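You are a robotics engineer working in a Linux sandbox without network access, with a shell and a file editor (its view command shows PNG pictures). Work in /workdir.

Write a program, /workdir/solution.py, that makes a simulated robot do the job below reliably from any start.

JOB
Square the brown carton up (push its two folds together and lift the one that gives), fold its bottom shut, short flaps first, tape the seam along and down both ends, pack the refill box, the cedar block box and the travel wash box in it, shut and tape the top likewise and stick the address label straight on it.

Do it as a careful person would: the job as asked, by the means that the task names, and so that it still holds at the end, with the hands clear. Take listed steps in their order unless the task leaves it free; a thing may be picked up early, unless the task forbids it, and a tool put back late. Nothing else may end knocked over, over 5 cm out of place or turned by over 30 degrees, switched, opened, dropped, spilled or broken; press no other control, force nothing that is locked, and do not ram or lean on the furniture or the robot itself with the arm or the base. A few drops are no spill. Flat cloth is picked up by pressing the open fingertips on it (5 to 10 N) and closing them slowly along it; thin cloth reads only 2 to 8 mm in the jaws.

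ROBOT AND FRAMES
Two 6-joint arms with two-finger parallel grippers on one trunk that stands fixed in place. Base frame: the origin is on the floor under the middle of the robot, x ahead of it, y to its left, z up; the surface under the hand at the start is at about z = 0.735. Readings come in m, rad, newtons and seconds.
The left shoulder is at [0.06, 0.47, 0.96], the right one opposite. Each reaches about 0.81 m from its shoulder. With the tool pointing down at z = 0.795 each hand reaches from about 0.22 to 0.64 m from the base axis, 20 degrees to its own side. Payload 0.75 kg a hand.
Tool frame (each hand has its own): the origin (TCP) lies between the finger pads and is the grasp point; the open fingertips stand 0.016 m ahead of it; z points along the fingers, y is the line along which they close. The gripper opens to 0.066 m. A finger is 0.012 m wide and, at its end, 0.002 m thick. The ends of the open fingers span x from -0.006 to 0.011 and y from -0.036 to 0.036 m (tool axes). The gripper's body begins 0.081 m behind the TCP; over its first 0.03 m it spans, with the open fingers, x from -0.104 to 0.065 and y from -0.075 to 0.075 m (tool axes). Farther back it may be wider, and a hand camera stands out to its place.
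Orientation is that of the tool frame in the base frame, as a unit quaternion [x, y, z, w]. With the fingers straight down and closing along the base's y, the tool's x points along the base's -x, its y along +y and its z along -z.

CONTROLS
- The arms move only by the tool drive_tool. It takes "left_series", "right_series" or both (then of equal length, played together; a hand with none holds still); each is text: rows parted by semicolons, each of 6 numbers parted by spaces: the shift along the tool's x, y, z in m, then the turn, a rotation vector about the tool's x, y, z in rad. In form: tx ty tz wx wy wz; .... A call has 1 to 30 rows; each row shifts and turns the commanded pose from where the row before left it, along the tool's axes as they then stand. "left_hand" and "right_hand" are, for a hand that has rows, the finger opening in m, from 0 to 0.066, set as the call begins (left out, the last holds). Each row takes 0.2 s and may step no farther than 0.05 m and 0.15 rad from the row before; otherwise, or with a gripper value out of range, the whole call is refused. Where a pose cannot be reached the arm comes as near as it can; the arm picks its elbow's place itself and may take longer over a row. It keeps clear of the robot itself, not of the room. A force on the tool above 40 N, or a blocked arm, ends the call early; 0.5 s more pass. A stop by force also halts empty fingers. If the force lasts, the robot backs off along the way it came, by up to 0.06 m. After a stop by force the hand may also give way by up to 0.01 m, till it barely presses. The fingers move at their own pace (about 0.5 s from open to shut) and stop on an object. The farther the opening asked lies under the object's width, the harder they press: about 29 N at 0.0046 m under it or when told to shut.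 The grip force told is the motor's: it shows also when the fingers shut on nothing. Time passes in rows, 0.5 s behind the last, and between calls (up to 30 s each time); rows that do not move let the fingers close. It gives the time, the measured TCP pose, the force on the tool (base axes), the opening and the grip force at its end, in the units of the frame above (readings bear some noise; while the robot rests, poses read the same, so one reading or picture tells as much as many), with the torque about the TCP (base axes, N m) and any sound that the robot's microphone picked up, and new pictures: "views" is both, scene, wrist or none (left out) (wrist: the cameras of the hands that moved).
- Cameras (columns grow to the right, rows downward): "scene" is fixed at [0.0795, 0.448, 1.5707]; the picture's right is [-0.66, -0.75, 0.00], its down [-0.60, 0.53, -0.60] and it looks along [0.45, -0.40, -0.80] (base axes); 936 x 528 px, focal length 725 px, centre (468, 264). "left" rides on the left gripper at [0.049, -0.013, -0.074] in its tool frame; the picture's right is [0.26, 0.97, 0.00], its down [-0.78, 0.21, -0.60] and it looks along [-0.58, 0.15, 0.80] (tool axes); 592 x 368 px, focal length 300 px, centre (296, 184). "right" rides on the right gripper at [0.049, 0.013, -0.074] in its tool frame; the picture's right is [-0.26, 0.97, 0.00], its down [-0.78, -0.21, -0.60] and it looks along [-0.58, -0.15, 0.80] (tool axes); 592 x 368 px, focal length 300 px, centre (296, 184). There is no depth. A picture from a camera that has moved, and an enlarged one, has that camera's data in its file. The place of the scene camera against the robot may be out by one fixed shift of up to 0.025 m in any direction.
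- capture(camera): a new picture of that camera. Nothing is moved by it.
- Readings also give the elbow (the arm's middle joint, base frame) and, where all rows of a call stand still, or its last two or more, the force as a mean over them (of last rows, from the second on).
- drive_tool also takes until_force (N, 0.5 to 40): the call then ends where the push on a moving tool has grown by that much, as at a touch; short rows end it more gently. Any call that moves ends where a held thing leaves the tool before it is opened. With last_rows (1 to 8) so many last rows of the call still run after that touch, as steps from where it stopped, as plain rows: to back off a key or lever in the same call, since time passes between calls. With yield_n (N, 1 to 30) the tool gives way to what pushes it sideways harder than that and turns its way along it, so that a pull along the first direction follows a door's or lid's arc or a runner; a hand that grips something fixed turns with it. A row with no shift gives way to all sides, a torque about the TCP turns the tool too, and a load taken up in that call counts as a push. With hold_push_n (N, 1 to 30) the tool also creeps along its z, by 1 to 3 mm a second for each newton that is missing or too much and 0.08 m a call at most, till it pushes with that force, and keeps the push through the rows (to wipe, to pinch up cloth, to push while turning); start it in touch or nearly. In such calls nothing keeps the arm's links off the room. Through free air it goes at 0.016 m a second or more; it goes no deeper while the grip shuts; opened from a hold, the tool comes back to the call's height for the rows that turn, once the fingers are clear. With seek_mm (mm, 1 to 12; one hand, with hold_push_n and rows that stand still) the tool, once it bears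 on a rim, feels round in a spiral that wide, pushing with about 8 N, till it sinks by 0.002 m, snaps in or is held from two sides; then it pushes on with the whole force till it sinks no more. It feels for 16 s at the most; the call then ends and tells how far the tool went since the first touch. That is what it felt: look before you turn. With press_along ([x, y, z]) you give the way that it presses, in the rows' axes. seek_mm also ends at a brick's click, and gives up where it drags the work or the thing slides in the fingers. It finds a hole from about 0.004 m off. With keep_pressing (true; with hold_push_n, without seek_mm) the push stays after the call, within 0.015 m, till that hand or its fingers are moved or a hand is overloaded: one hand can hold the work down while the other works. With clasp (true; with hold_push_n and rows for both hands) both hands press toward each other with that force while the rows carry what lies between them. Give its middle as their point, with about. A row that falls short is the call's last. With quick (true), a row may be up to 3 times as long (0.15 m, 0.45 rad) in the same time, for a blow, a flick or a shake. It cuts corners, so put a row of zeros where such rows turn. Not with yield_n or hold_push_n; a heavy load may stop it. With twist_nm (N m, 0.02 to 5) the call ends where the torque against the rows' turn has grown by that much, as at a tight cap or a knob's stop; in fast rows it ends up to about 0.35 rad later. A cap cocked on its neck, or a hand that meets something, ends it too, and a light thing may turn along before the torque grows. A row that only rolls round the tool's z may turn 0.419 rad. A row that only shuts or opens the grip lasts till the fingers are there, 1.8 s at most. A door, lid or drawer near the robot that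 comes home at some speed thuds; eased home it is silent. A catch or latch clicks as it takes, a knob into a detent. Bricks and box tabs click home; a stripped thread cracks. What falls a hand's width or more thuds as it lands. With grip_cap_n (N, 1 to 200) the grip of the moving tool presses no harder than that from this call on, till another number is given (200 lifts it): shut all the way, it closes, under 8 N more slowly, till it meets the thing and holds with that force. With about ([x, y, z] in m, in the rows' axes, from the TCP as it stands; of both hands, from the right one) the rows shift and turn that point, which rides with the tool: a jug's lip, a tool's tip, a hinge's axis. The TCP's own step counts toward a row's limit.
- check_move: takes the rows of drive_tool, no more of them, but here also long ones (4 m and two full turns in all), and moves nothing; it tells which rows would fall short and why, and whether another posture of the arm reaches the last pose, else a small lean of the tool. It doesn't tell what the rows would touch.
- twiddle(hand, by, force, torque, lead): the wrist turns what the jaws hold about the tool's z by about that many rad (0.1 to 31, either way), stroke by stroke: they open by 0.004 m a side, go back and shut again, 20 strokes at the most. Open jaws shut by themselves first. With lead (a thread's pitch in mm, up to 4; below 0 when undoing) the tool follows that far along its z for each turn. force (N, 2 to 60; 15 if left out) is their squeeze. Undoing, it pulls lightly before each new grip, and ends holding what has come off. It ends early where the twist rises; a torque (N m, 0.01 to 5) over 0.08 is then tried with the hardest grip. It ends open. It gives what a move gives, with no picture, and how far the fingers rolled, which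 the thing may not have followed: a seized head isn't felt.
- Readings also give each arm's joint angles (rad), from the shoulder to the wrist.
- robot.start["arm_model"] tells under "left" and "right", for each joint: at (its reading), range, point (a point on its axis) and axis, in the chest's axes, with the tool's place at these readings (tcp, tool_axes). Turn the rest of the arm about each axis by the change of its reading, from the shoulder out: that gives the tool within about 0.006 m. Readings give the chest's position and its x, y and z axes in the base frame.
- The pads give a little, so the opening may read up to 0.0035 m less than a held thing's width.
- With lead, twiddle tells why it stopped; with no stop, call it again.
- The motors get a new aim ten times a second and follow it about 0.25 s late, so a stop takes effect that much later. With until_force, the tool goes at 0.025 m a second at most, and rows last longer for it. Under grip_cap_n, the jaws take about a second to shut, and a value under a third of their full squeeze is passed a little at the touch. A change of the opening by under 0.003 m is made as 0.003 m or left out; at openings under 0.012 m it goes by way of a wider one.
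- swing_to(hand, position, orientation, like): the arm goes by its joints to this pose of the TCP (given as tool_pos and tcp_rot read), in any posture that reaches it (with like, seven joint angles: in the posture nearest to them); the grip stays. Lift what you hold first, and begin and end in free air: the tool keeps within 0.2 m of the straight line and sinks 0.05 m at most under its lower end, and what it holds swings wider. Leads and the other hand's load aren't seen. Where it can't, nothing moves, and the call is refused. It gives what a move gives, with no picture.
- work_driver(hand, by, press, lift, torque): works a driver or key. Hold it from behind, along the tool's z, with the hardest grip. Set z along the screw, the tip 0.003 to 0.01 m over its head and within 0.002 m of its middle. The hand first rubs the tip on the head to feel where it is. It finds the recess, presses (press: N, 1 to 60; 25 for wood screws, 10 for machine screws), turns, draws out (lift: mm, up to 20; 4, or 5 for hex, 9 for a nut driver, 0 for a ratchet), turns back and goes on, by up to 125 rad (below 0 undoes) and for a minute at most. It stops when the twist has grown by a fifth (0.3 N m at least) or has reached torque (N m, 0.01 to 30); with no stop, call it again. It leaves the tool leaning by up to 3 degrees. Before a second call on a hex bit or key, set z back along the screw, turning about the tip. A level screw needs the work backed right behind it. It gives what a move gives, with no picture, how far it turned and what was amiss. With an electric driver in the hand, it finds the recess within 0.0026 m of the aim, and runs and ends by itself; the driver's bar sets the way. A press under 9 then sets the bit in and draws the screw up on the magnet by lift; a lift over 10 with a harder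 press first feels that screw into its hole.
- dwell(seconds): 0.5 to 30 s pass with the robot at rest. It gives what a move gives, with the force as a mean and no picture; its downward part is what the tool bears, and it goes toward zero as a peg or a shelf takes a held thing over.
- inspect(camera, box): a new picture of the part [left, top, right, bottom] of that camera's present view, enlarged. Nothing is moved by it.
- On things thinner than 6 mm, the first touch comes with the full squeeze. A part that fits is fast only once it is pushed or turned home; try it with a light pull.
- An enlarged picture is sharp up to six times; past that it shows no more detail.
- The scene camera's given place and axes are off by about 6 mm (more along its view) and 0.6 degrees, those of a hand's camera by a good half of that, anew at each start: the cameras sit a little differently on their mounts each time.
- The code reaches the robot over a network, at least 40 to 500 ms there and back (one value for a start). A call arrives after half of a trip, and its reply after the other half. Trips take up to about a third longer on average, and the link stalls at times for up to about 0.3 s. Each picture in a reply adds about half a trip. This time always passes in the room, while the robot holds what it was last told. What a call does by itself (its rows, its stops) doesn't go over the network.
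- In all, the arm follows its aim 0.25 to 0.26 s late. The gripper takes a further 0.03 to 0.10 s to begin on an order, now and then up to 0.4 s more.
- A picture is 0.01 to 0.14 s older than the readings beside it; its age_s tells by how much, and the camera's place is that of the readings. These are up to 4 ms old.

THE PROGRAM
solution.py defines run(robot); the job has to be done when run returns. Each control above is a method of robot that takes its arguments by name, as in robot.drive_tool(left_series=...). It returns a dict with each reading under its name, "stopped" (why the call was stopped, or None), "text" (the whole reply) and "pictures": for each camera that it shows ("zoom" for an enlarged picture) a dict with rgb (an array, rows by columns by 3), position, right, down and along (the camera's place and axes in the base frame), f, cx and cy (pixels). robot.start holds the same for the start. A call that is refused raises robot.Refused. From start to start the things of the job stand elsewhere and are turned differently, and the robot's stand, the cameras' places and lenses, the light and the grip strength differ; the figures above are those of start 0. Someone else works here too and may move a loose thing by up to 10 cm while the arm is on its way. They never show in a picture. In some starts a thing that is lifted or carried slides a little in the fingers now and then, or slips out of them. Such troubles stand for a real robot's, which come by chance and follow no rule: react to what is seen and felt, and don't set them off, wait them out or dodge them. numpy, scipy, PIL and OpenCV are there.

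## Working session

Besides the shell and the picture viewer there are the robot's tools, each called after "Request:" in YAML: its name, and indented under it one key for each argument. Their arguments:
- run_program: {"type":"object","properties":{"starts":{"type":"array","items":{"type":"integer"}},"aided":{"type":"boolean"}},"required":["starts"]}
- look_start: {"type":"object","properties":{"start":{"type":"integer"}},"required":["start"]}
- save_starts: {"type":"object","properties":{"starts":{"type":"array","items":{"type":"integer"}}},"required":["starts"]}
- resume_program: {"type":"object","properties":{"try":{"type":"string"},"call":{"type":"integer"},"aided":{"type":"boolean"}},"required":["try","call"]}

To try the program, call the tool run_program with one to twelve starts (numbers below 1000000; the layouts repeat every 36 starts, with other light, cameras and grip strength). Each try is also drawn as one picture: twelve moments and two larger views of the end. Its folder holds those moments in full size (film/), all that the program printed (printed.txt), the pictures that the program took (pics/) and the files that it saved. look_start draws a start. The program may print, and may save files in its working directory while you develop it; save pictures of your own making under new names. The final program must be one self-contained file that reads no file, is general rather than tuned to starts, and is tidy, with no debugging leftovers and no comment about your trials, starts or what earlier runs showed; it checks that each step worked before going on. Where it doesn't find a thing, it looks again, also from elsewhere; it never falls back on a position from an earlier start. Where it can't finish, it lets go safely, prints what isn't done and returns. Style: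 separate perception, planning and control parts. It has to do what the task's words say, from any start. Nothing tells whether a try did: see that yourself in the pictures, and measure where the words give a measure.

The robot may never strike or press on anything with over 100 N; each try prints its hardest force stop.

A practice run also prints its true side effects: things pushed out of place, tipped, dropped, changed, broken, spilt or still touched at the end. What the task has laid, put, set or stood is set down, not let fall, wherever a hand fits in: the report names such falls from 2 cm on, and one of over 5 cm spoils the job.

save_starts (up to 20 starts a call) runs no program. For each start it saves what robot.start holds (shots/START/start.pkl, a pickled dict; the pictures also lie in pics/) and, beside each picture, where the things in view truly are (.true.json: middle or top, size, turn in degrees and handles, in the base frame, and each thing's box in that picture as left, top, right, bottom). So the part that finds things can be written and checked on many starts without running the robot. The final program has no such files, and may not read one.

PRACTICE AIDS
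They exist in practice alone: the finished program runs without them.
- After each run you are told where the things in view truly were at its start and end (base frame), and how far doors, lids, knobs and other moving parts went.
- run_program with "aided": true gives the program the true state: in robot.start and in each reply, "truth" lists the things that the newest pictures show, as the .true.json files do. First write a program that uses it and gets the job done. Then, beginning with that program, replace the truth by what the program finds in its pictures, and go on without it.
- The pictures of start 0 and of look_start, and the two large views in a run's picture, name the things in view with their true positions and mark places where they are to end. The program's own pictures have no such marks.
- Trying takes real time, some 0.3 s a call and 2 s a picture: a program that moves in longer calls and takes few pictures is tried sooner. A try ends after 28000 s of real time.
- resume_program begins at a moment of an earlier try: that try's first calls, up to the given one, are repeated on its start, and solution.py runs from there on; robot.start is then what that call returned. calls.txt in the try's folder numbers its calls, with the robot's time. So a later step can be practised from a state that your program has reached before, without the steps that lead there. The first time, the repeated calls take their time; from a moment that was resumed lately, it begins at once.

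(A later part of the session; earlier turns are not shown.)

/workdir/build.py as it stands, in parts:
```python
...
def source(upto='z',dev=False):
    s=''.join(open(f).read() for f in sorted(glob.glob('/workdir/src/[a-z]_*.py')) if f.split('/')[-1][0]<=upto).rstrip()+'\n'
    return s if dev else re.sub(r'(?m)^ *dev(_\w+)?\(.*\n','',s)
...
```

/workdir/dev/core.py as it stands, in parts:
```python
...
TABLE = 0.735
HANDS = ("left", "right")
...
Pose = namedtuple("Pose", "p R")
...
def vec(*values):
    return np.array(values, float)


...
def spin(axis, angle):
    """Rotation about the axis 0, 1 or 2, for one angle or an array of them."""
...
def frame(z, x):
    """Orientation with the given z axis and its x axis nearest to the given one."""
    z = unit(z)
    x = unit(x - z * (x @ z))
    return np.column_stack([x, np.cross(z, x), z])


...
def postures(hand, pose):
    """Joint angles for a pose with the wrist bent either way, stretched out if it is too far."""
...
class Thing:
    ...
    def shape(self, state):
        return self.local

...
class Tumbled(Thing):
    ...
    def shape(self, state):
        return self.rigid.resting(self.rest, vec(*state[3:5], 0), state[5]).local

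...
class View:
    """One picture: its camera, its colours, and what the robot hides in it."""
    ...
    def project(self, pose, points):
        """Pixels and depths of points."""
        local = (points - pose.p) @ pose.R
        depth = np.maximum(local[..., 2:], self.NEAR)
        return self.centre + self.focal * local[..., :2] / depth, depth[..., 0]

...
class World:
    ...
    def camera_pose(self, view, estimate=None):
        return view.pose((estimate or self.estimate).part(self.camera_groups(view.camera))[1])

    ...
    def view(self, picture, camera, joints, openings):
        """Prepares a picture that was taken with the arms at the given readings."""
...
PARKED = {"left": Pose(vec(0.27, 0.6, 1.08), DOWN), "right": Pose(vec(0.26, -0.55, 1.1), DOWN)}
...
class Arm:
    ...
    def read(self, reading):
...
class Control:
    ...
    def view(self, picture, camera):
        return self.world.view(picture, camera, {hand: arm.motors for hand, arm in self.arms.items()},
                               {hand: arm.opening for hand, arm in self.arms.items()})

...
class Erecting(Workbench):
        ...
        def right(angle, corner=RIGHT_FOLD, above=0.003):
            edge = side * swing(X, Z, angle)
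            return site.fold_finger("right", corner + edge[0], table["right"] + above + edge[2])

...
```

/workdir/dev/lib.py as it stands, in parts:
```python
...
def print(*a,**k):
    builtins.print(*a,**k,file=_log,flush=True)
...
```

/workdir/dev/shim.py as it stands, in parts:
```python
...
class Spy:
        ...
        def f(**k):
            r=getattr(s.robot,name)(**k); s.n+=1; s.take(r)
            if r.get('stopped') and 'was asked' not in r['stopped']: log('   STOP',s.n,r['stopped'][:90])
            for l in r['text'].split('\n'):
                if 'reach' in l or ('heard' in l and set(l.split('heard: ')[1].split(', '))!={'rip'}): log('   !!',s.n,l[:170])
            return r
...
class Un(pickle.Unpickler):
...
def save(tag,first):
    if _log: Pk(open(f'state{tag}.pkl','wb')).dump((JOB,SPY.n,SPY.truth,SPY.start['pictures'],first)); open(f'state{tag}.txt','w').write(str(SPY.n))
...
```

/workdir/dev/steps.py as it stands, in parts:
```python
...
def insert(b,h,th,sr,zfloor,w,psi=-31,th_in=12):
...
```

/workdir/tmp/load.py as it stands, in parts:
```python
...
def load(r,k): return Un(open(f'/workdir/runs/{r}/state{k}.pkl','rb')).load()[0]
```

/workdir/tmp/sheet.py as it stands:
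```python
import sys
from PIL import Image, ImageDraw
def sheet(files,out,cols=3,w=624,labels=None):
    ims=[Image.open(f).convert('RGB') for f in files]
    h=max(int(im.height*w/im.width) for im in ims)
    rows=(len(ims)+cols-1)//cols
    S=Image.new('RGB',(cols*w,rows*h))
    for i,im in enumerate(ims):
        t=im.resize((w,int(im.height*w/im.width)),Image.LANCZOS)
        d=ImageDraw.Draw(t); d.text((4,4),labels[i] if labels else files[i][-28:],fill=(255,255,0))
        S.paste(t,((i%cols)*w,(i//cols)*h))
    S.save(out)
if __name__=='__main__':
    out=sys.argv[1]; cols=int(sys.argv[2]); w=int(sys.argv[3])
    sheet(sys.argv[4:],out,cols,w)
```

```bash
cd /workdir
cp -r src bak/src_f; grep -v "see [lrs] " runs/091_start127/log.txt | head -24 | cut -c1-200; grep -v "see [lrs] " runs/091_start101/log.txt | sed -n '/DROP gun/,$p' | head -34 | cut -c1-210; ls runs/091_start127/film
```

```text
=== 0 find the things done: call 36 t 58 cpu 17
49 box travel wash box 40 -10 0 0.0 44.9 11.9 [-0.5 -1.7 -0.1] 
=== 1 make room for the carton done: call 57 t 92 cpu 1
65 box refill box -5 0 -25.0 0 44.9 12.4 [0.8 -1.1 -0.4] 
   STOP 66 stopped in row 4 (left hand): the held thing left the tool; the commanded pose is now the 
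TROUBLE 67 step 2 the refill box slipped out of the hand ['f', 'take_box', 'move', 'move_both', 'play']
73   after C[0.369, 0.004, 0.737] y-66 t0 [('refill box', [0.348, 0.304, 0.755], -72.0, 0)]
77   guess 0 0.91 [353 301 468  -2   1  -1] | 0 0.82 [350 304 288   4   0   5] | 1 0.81 [353 306 468  -6  -1   0] T ([0.348, 0.304, 0.755], -72.0, 0)
80   guess 0 1.65 [348 303 288   3   1   4] | 0 1.63 [351 301 468  -1   0  -2] | 1 1.56 [354 305 468  -6  -1  -1] T ([0.348, 0.304, 0.755], -72.0, 0)
83   guess 0 2.39 [350 302 287   2  -1   0] | 0 2.37 [351 301 467  -1   1  -1] | 0 2.20 [351 301 287   1  -1  -2] T ([0.348, 0.304, 0.755], -72.0, 0)
86   guess 1 3.06 [353 302 467  -5   1  -5] | 0 3.04 [351 302 287   1   0  -1] | 1 3.03 [353 302 288   5  -1  -5] T ([0.348, 0.304, 0.755], -72.0, 0)
86 restore 0 True [426.3 -420.3 -1.37] [426.1 -420.2 -1.37] 
96 box refill box -5 0 -25.0 0 44.9 11.7 [-2.8 0.7 -1.8] 
   !! 99 heard: thud
DROP refill box 50
104 TRUTH refill box ([0.334, 0.204, 0.023], 161.0, 90, 0)
108   guess none
112   guess none
116   guess none
120   guess none
124   guess none
128   guess none
132   guess none
136   guess none
DROP gun 70 0.14
   !! 163 heard: thud
164 TRUTH gun ([0.356, -0.592, 0.784], -126.0, 90, 0)
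168   guess none
172   guess 1 0.78 [ 359 -604  252  -18    3    6] | 1 0.77 [ 359 -603 -105  -17    6    6] T ([0.356, -0.592, 0.784], -126.0, 90)
175   guess 1 1.18 [ 363 -601 -104  -15    7   11] | 1 1.16 [ 359 -604  252  -18    3    6] T ([0.356, -0.592, 0.784], -126.0, 90)
178   guess 1 1.34 [ 359 -604  252  -18    3    6] | 1 1.27 [ 363 -601 -104  -15    7   11] T ([0.356, -0.592, 0.784], -126.0, 90)
181   guess 1 1.52 [ 359 -604  252  -18    3    6] | 1 1.36 [ 363 -601 -104  -15    7   11] T ([0.356, -0.592, 0.784], -126.0, 90)
185   guess 3 0.62 [ 394 -581  243   23  -10  -26] | 0 0.52 [ 384 -621 -102  -41   17  -27] | 2 0.49 [ 367 -603 -111   24   -1   -4] T ([0.356, -0.592, 0.784], -126.0, 90)
188   guess 3 0.82 [ 394 -581  243   23  -10  -26] | 2 0.80 [ 367 -603 -111   24   -1   -4] | 2 0.77 [ 368 -603  249   24   -1   -3] T ([0.356, -0.592, 0.784], -126.0, 90)
191   guess 2 1.04 [ 367 -603 -111   24   -1   -4] | 2 1.02 [ 368 -603  249   24   -1   -3] | 3 1.00 [ 394 -581  243   23  -10  -26] T ([0.356, -0.592, 0.784], -126.0, 90)
194   guess 3 1.49 [ 362 -602 -115   16   15   -2] | 2 1.38 [ 367 -603 -111   24   -1   -4] | 2 1.36 [ 368 -603  249   24   -1   -3] T ([0.356, -0.592, 0.784], -126.0, 90)
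198   guess none
202   guess none
206   guess 2 0.59 [ 370 -551   62  -26    9    4] | 2 0.55 [ 378 -537   65  -25   -4    0] T ([0.356, -0.592, 0.784], -126.0, 90)
209   guess 2 0.80 [ 378 -537   65  -25   -4    0] | 2 0.79 [ 370 -551   62  -26    9    4] T ([0.356, -0.592, 0.784], -126.0, 90)
212   guess 2 0.90 [ 370 -551   62  -26    9    4] | 2 0.89 [ 378 -537   65  -25   -4    0] T ([0.356, -0.592, 0.784], -126.0, 90)
215   guess 2 1.12 [ 378 -537   65  -25   -4    0] | 2 1.12 [ 370 -551   62  -26    9    4] T ([0.356, -0.592, 0.784], -126.0, 90)
219   guess none
223   guess none
227   guess none
TROUBLE 227 step 4 the gun has fallen and is not to be found ['look_again', 'find_fallen']
234   guess none
238   guess 3 0.45 [ 364 -606  251   27    7    4] T ([0.356, -0.592, 0.784], -126.0, 90)
241   guess 3 0.67 [ 364 -606  251   27    7    4] T ([0.356, -0.592, 0.784], -126.0, 90)
244   guess 3 0.95 [ 364 -606  251   27    7    4] T ([0.356, -0.592, 0.784], -126.0, 90)
247   guess 3 1.34 [ 364 -606  251   27    7    4] T ([0.356, -0.592, 0.784], -126.0, 90)
251   guess 2 0.86 [ 351 -594 -127    1   -1    2] | 2 0.85 [ 351 -594  233    1   -1    2] | 3 0.58 [ 365 -608  251   23   11   -4] T ([0.356, -0.592, 0.784], -126.0, 90)
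254   guess 2 1.43 [ 352 -594 -127    1    0    2] | 2 1.42 [ 351 -594  233    1    0    2] | 3 0.85 [ 365 -608  251   23   11   -4] T ([0.356, -0.592, 0.784], -126.0, 90)
257   guess 2 2.01 [ 352 -594 -127    1    0    2] | 2 2.00 [ 352 -594  233    1    0    2] | 3 1.14 [ 365 -608  251   23   11   -4] T ([0.356, -0.592, 0.784], -126.0, 90)
260   guess 2 2.75 [ 353 -594 -127    1    0    1] | 2 2.73 [ 353 -594  233    1    0    1] | 3 1.60 [ 365 -609  249   22    9   -6] T ([0.356, -0.592, 0.784], -126.0, 90)
260 restore 2 True [352.7 -0.594 -2.22] [372.2 -430.9 -1.23] 
TROUBLE 260 step 4 the tape gun stands where it cannot be pushed over ['look_again', 'restore_gun', 'topple_gun', 'toppling']
263 restore 2 True [352.7 -0.594 -2.22] [372.2 -430.9 -1.23] 
00_0s.png
01_32s.png
02_52s.png
03_75s.png
04_95s.png
05_125s.png
06_152s.png
07_187s.png
08_227s.png
09_285s.png
10_336s.png
11_389s.png
```

```bash
cd /workdir && grep -v "see [lrs] " runs/091_start140/log.txt | sed -n '/DROP gun/,$p' | head -24 | cut -c1-210; echo; grep -v "see [lrs] " runs/091_start114/log.txt | sed -n '/DROP/,$p' | cut -c1-200 | head -60
```

```text
DROP gun 70 0.14
257 TRUTH gun ([0.289, -0.42, 0.762], -83.0, 176, 0)
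261   guess 1 0.50 [ 289 -426  -74   -4   13   -5] | 3 0.45 [ 286 -413  -82   31   -4    2] | 2 0.41 [ 282 -404  -91    8   -4   -5] T ([0.289, -0.42, 0.762], -83.0, 176)
264   guess 1 0.63 [ 289 -426  -74   -4   13   -5] | 2 0.54 [ 282 -404  -91    8   -4   -5] | 3 0.52 [ 286 -413  -82   31   -4    2] T ([0.289, -0.42, 0.762], -83.0, 176)
267   guess 1 0.77 [ 289 -426  -74   -4   13   -5] | 3 0.69 [ 286 -413  -82   31   -4    2] | 2 0.64 [ 282 -404  -91    8   -4   -5] T ([0.289, -0.42, 0.762], -83.0, 176)
270   guess 1 1.05 [ 289 -426  -74   -4   13   -5] | 3 0.98 [ 286 -413  -82   31   -4    2] | 2 0.80 [ 282 -404  -91    8   -4   -5] T ([0.289, -0.42, 0.762], -83.0, 176)
274   guess none
278   guess none
282   guess none
286   guess none
290   guess none
294   guess none
298   guess none
302   guess none
TROUBLE 302 step 4 the gun has fallen and is not to be found ['look_again', 'find_fallen']
309   guess none
313   guess 1 0.57 [ 285 -424  -77   -5   10    2] T ([0.289, -0.42, 0.762], -83.0, 176)
316   guess 1 0.68 [ 285 -424  -77   -5   10    2] T ([0.289, -0.42, 0.762], -83.0, 176)
319   guess 1 0.89 [ 285 -424  -77   -5   10    2] T ([0.289, -0.42, 0.762], -83.0, 176)
322   guess 1 1.31 [ 286 -424  -78   -6    8    1] T ([0.289, -0.42, 0.762], -83.0, 176)
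326   guess none
330   guess none
334   guess none
338   guess none

DROP cedar block box 50
69 TRUTH cedar block box ([0.392, 0.188, 0.758], 179.0, 2, 0)
73   guess none
77   guess none
81   guess none
86   guess none
91   guess none
95   guess 0 0.92 [393 187  -1  -2  -2   8] | 0 0.91 [393 187  -1  -2  -1   9] | 0 0.91 [392 187 179   2   1   9] T ([0.392, 0.188, 0.758], 179.0, 2)
98   guess 0 1.73 [393 187 179   2   0   9] | 0 1.50 [393 187  -1  -2   0   8] | 0 1.40 [393 187  -1  -1  -1   7] T ([0.392, 0.188, 0.758], 179.0, 2)
101   guess 0 2.43 [393 186 179   2   0   7] | 0 2.20 [393 187  -1  -2   0   7] | 0 2.08 [393 186  -1  -3   0   8] T ([0.392, 0.188, 0.758], 179.0, 2)
104   guess 0 3.12 [392 186 179   2   0   7] | 0 2.89 [393 186  -1  -2   0   7] | 0 2.77 [393 186  -1  -2   0   8] T ([0.392, 0.188, 0.758], 179.0, 2)
104 restore 0 True [339.0 -400.9 -1.53] [339.1 -400.4 -1.53] 
113 box cedar block box 15 0 0 7.4 49.6 12.8 [1.4 -0.1 0.3] 
122 TRUTH cedar block box ([0.541, 0.261, 0.75], 179.0, 0, 0)
=== 2 box done: call 122 t 195 cpu 8
131 box travel wash box 22 0 8.0 0 43.2 11.7 [-0.2 -0.3 0.9] 
DROP travel wash box 0
138 TRUTH travel wash box ([0.327, 0.24, 0.757], 171.0, 14, 0)
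142   guess 0 0.93 [333 239 171   5   1  -1] | 0 0.93 [332 239  -9  -5   0  -1] | 0 0.93 [332 239 171   5   1  -1] T ([0.327, 0.24, 0.757], 171.0, 14)
145   guess 0 1.57 [330 239 171   5  -1   3] | 0 1.57 [330 239  -9  -5   1   3] | 0 1.53 [330 239 171   4  -2   3] T ([0.327, 0.24, 0.757], 171.0, 14)
148   guess 0 2.12 [330 238  -8  -5   1   1] | 0 2.11 [330 238 172   5  -1   1] | 0 2.07 [330 238 171   5   0   1] T ([0.327, 0.24, 0.757], 171.0, 14)
151   guess 0 2.39 [330 238  -8  -5   1   1] | 0 2.38 [330 238 172   5  -1   1] | 0 2.31 [330 238  -9  -5   1   1] T ([0.327, 0.24, 0.757], 171.0, 14)
151 restore 0 True [339.1 -401.0 -1.53] [339.1 -400.4 -1.53] 
159 TRUTH travel wash box ([0.286, 0.296, 0.752], -178.0, 0, 0)
=== 3 box done: call 159 t 254 cpu 8
167 gun 21.8 [0.3 0.8 -2.1] 
no travel the right arm cannot take the pose it needs
DROP gun -70 0.14
174 TRUTH gun ([0.317, -0.383, 0.764], -96.0, 0, 0)
178   guess 0 0.59 [ 318 -383  -95   -1    2    2] | 0 0.59 [ 318 -383  -95   -1    1    2] T ([0.317, -0.383, 0.764], -96.0, 0)
181   guess 0 1.24 [ 318 -384  -96   -1    0    2] | 0 1.24 [ 318 -384  -96   -1    0    2] T ([0.317, -0.383, 0.764], -96.0, 0)
184   guess 0 1.80 [ 319 -384  -96   -2   -1    2] | 0 1.79 [ 319 -384  -96   -2   -1    2] T ([0.317, -0.383, 0.764], -96.0, 0)
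187   guess 0 2.54 [ 320 -384  -96   -1   -1    1] | 0 2.53 [ 320 -384  -96   -1   -1    1] T ([0.317, -0.383, 0.764], -96.0, 0)
187 restore 0 True [319.9 -384.1 -1.67] [339.1 -400.4 -1.53] 
194 gun 21.8 [1.2 -0.7 -0.2] 
207 restore 0 True [339.5 -399.0 -1.52] [339.1 -400.4 -1.53] 
208 TRUTH gun ([0.335, -0.399, 0.764], -87.0, 0, 0)
=== 4 gun done: call 208 t 330 cpu 6
216 gun 21.8 [0.7 0.8 -0.4] 
   !! 220 heard: thud
DROP gun 45 0.28
224 TRUTH gun ([0.552, -0.396, 0.764], -174.0, 0, -2)
228   guess 0 0.73 [ 553 -394  188   -3   -2    3] | 0 0.67 [ 554 -393  188   -4   -3    2] | 0 0.48 [ 530 -371 -116   -2    0   -1] T ([0.552, -0.396, 0.764], -174.0, 0)
231   guess 0 1.37 [ 560 -394  187   -7   -1   -3] | 0 1.29 [ 561 -394  187   -8   -2   -3] | 0 0.81 [ 530 -371 -116   -2    0   -1] T ([0.552, -0.396, 0.764], -174.0, 0)
234   guess 0 2.31 [ 560 -394  187   -7   -2   -3] | 0 2.11 [ 560 -394  187   -8   -2   -2] | 0 0.81 [ 530 -371 -116   -2    0   -1] T ([0.552, -0.396, 0.764], -174.0, 0)
237   guess 0 2.88 [ 558 -395  187   -5   -1   -1] | 0 2.63 [ 558 -395  187   -6   -2   -1] | 0 1.06 [ 530 -371 -116   -2    0   -1] T ([0.552, -0.396, 0.764], -174.0, 0)
237 restore 0 True [0.558 -395.3 3.27] [339.1 -400.4 -1.53] 
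246 hang -15 1 0 1 [-158.2 -23.7 340.0] 21.8 
248   zoom
252   zoom
260   guess 0 0.67 [ 338 -406  273   -1    0    1] | 3 0.50 [ 341 -404  274  -14   -1  -20] T ([0.335, -0.409, 0.764], -88.0, 0)
263   guess 0 1.40 [ 338 -408  273   -1   -1    1] | 3 0.76 [ 341 -404  274  -14   -1  -20] T ([0.335, -0.409, 0.764], -88.0, 0)
266   guess 0 1.44 [ 338 -408  273   -1   -1    1] | 3 0.90 [ 341 -404  274  -14   -1  -20] T ([0.335, -0.409, 0.764], -88.0, 0)
269   guess 0 2.26 [ 338 -409  273   -1   -1    1] | 3 1.11 [ 341 -404  274  -14   -1  -20] T ([0.335, -0.409, 0.764], -88.0, 0)
270 restore 0 True [338.1 -408.8 4.76] [339.1 -400.4 -1.53] 
271 TRUTH gun ([0.335, -0.409, 0.764], -88.0, 0, 0)
=== 5 gun done: call 271 t 439 cpu 11
```

```bash
cd /workdir && python3 tmp/sheet.py tmp/s1.png 3 520 runs/091_start140/fits/0261_guess.jpg runs/091_start140/fits/0264_guess.jpg runs/091_start140/fits/0270_guess.jpg runs/091_start101/fits/0172_guess.jpg runs/091_start101/fits/0254_guess.jpg runs/091_start101/fits/0260_guess.jpg $(ls runs/091_start114/pics/*left.png | awk -F/ '{n=$NF+0; if(n>=74&&n<=92)print}' | head -3); ls runs/091_start114/pics/ | grep png | sed -n 18,34p | tr '\n' ' '
```

```text
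086_scene.png 090_left.png 095_left.png 100_left.png 107_left.png 113_left.png 117_left.png 121_left.png 124_left.png 128_left.png 131_left.png 147_left.png 148_scene.png 151_left.png 166_scene.png 170_left.png 174_left.png 
```

View /workdir/tmp/s1.png

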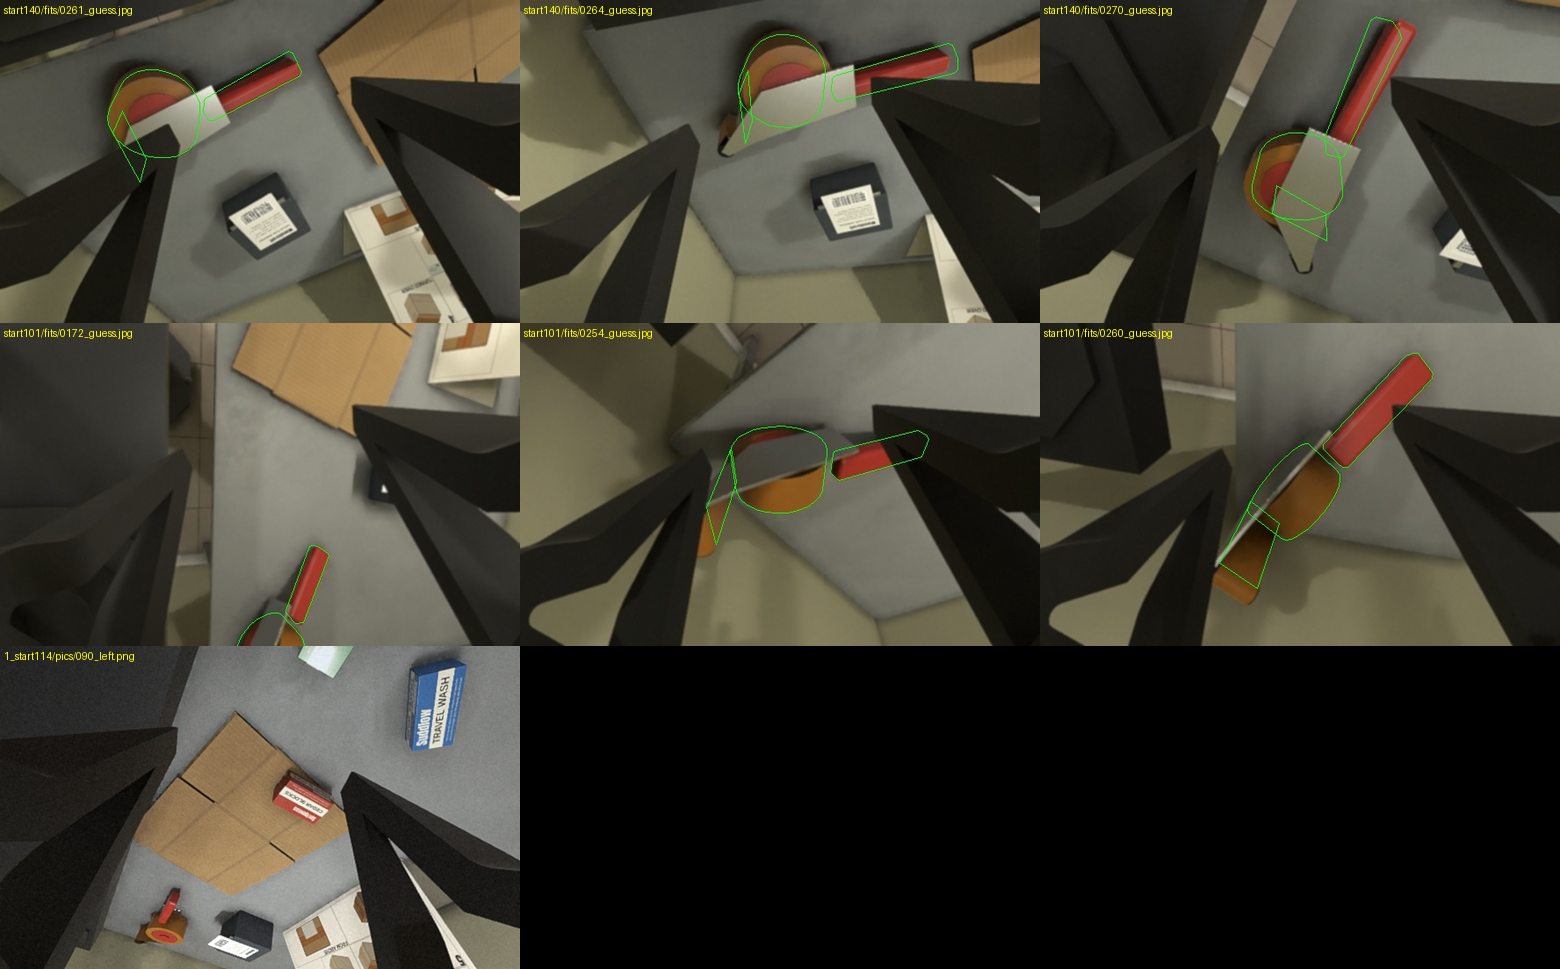

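```bash
cd /workdir && cat > tmp/ld.py <<'E'
import sys,json,pickle,glob; sys.path.insert(0,'/workdir'); import build
OPT={}
exec(build.source(dev=True)); exec(open('/workdir/dev/shim.py').read())
from PIL import Image
def job_of(run,k): return Un(open(f'/workdir/runs/{run}/state{k}.pkl','rb')).load()
def view_of(st,path):
    job,pics=st[0],st[3]; cam=path.split('_')[-1][:-4]; j=json.load(open(path[:-3]+'json')); j=j.get('camera',j) if isinstance(j.get('camera'),dict) else j
    p=dict(j,rgb=np.array(Image.open(path).convert('RGB')))
    joints={h:postures(h,PARKED[h])[0] for h in HANDS}
    if cam in HANDS:
        s=pickle.load(open('/workdir/shots/0/start.pkl','rb')); t=Pose(vec(*s[cam+'_tool_pos']),Rotation.from_quat(s[cam+'_tcp_rot']).as_matrix()); q=s['pictures'][cam]
        M=Pose(t.R.T@(vec(*q['position'])-t.p),t.R.T@frame(vec(*q['along']),vec(*q['right'])))
        R=frame(vec(*p['along']),vec(*p['right']))@M.R.T; joints[cam]=postures(cam,Pose(vec(*p['position'])-R@M.p,R))[0]
    return job.world.view(p,cam if cam in HANDS else 'scene',joints,{h:0.066 for h in HANDS})
E
python3 - <<'E'
exec(open('/workdir/tmp/ld.py').read())
print(json.load(open(glob.glob('/workdir/runs/091_start140/pics/*right.json')[3])).keys())
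st=job_of('091_start140','T305') if glob.glob('/workdir/runs/091_start140/stateT305.pkl') else None
print(sorted(glob.glob('/workdir/runs/091_start140/state*.pkl')))
print([f.split('/')[-1] for f in sorted(glob.glob('/workdir/runs/091_start140/pics/*right.png'))][5:16])
ims=[]
for n in (0,5,11,17,23,29,33,35):
    p=pickle.load(open(f'/workdir/shots/{n}/start.pkl','rb'))['pictures']['scene']; v=View(p,'scene',{})
    g=np.mgrid[0.95:0.0:-0.0025,0.8:-0.8:-0.0025].transpose(1,2,0); P=np.dstack([g,np.full(g.shape[:2],TABLE)])
    im=cv2.remap(p['rgb'],v.project(v.given,P)[0].astype(np.float32),None,cv2.INTER_LINEAR).copy()
    for x in (0.2,0.25): im[int((0.95-x)/0.0025),::4]=(255,0,0)
    ims.append(im)
Image.fromarray(np.vstack([np.hstack(ims[i:i+2]) for i in (0,2,4)])).save('/workdir/tmp/s1.png')
E
```

```text
dict_keys(['position', 'right', 'down', 'along', 'f', 'cx', 'cy', 'age_s'])
['/workdir/runs/091_start140/state0.pkl', '/workdir/runs/091_start140/state1.pkl', '/workdir/runs/091_start140/state2.pkl', '/workdir/runs/091_start140/state3.pkl', '/workdir/runs/091_start140/state4.pkl', '/workdir/runs/091_start140/stateT205.pkl', '/workdir/runs/091_start140/stateT257.pkl', '/workdir/runs/091_start140/stateT441.pkl', '/workdir/runs/091_start140/stateT490.pkl', '/workdir/runs/091_start140/stateT539.pkl', '/workdir/runs/091_start140/stateT579.pkl', '/workdir/runs/091_start140/stateT637.pkl', '/workdir/runs/091_start140/stateT71.pkl']
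['022_right.png', '275_right.png', '295_right.png', '298_right.png', '301_right.png', '305_right.png', '309_right.png', '313_right.png', '318_right.png', '322_right.png', '326_right.png']
```

View /workdir/tmp/s1.png

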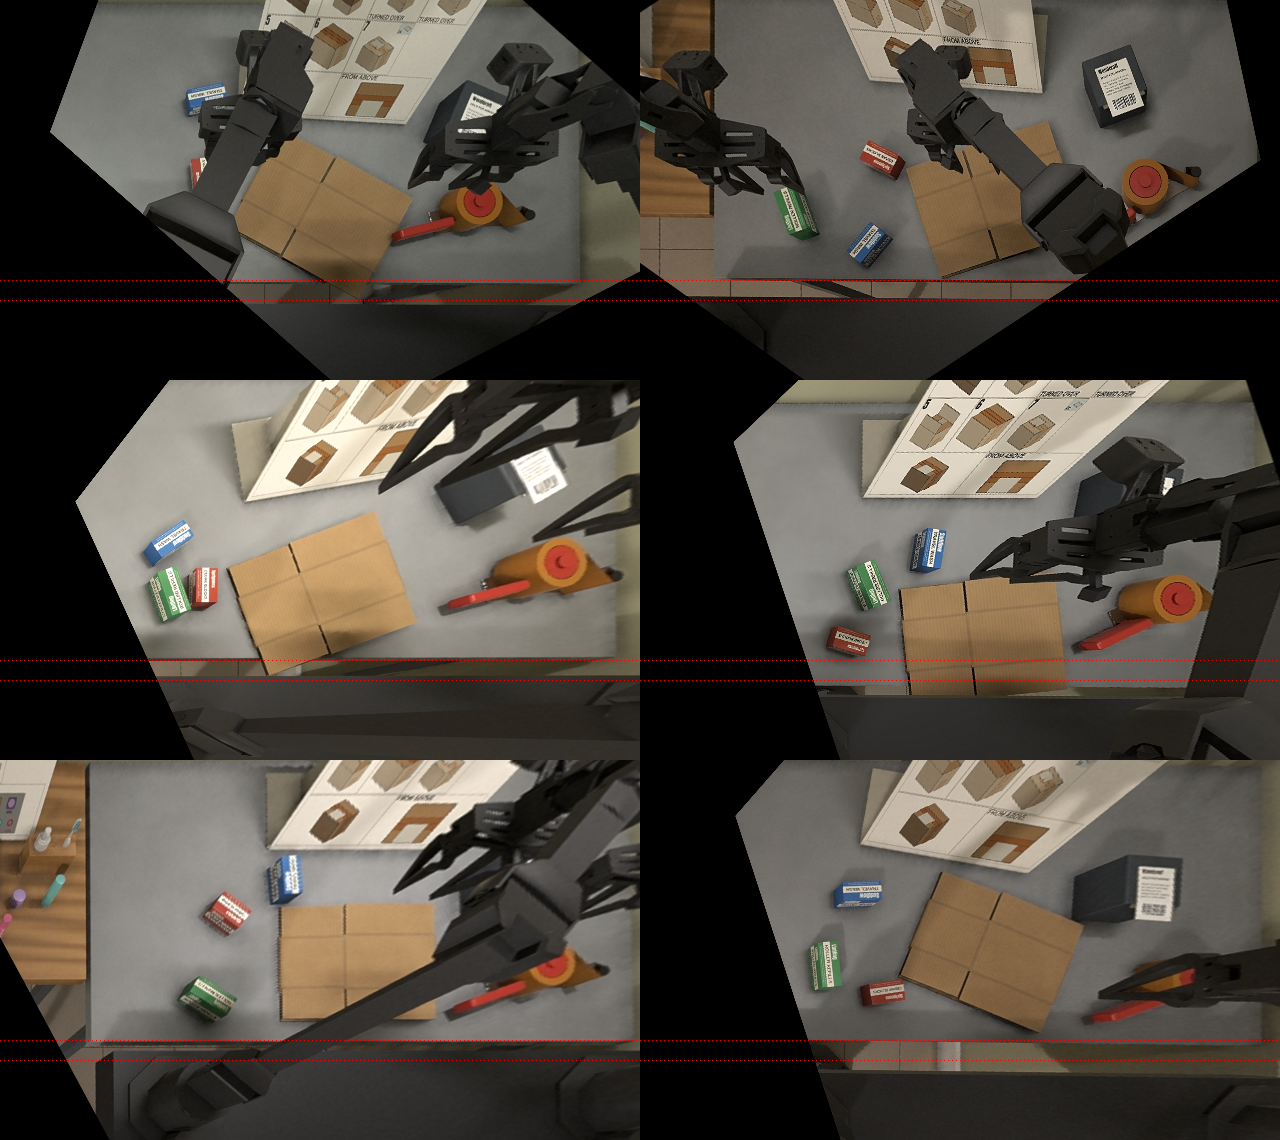

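```bash
cd /workdir && python3 - <<'E'
exec(open('/workdir/tmp/ld.py').read())
st=job_of('091_start140','T257'); w=st[0].world
ims=[]
for n in (295,298,301):
    v=view_of(st,f'/workdir/runs/091_start140/pics/{n}_right.png')
    best=None
    for tx in (4,-4):
        pass
    R=spin(2,np.radians(-83))@spin(0,np.radians(180)); c=vec(0.289,-0.42,0.762)
    g=np.mgrid[0.08:-0.09:-0.0004,-0.17:0.18:0.0004].transpose(1,2,0)[...,::-1]; P=c+np.dstack([g,np.full(g.shape[:2],-0.028)])@R.T
    im=cv2.remap(v.rgb,v.project(w.camera_pose(v),P)[0].astype(np.float32),None,cv2.INTER_LINEAR).clip(0,255).astype(np.uint8).copy()
    for x in np.arange(-0.16,0.18,0.02): im[::5,int((x+0.17)/0.0004)]=(255,255,0) if abs(x)>1e-6 else (0,255,255)
    for y in np.arange(-0.08,0.08,0.02): im[int((0.08-y)/0.0004),::5]=(255,255,0) if abs(y)>1e-6 else (0,255,255)
    ims.append(im)
Image.fromarray(np.vstack(ims[:2])).save('/workdir/tmp/s1.png')
E
```

```text
(no output)
```

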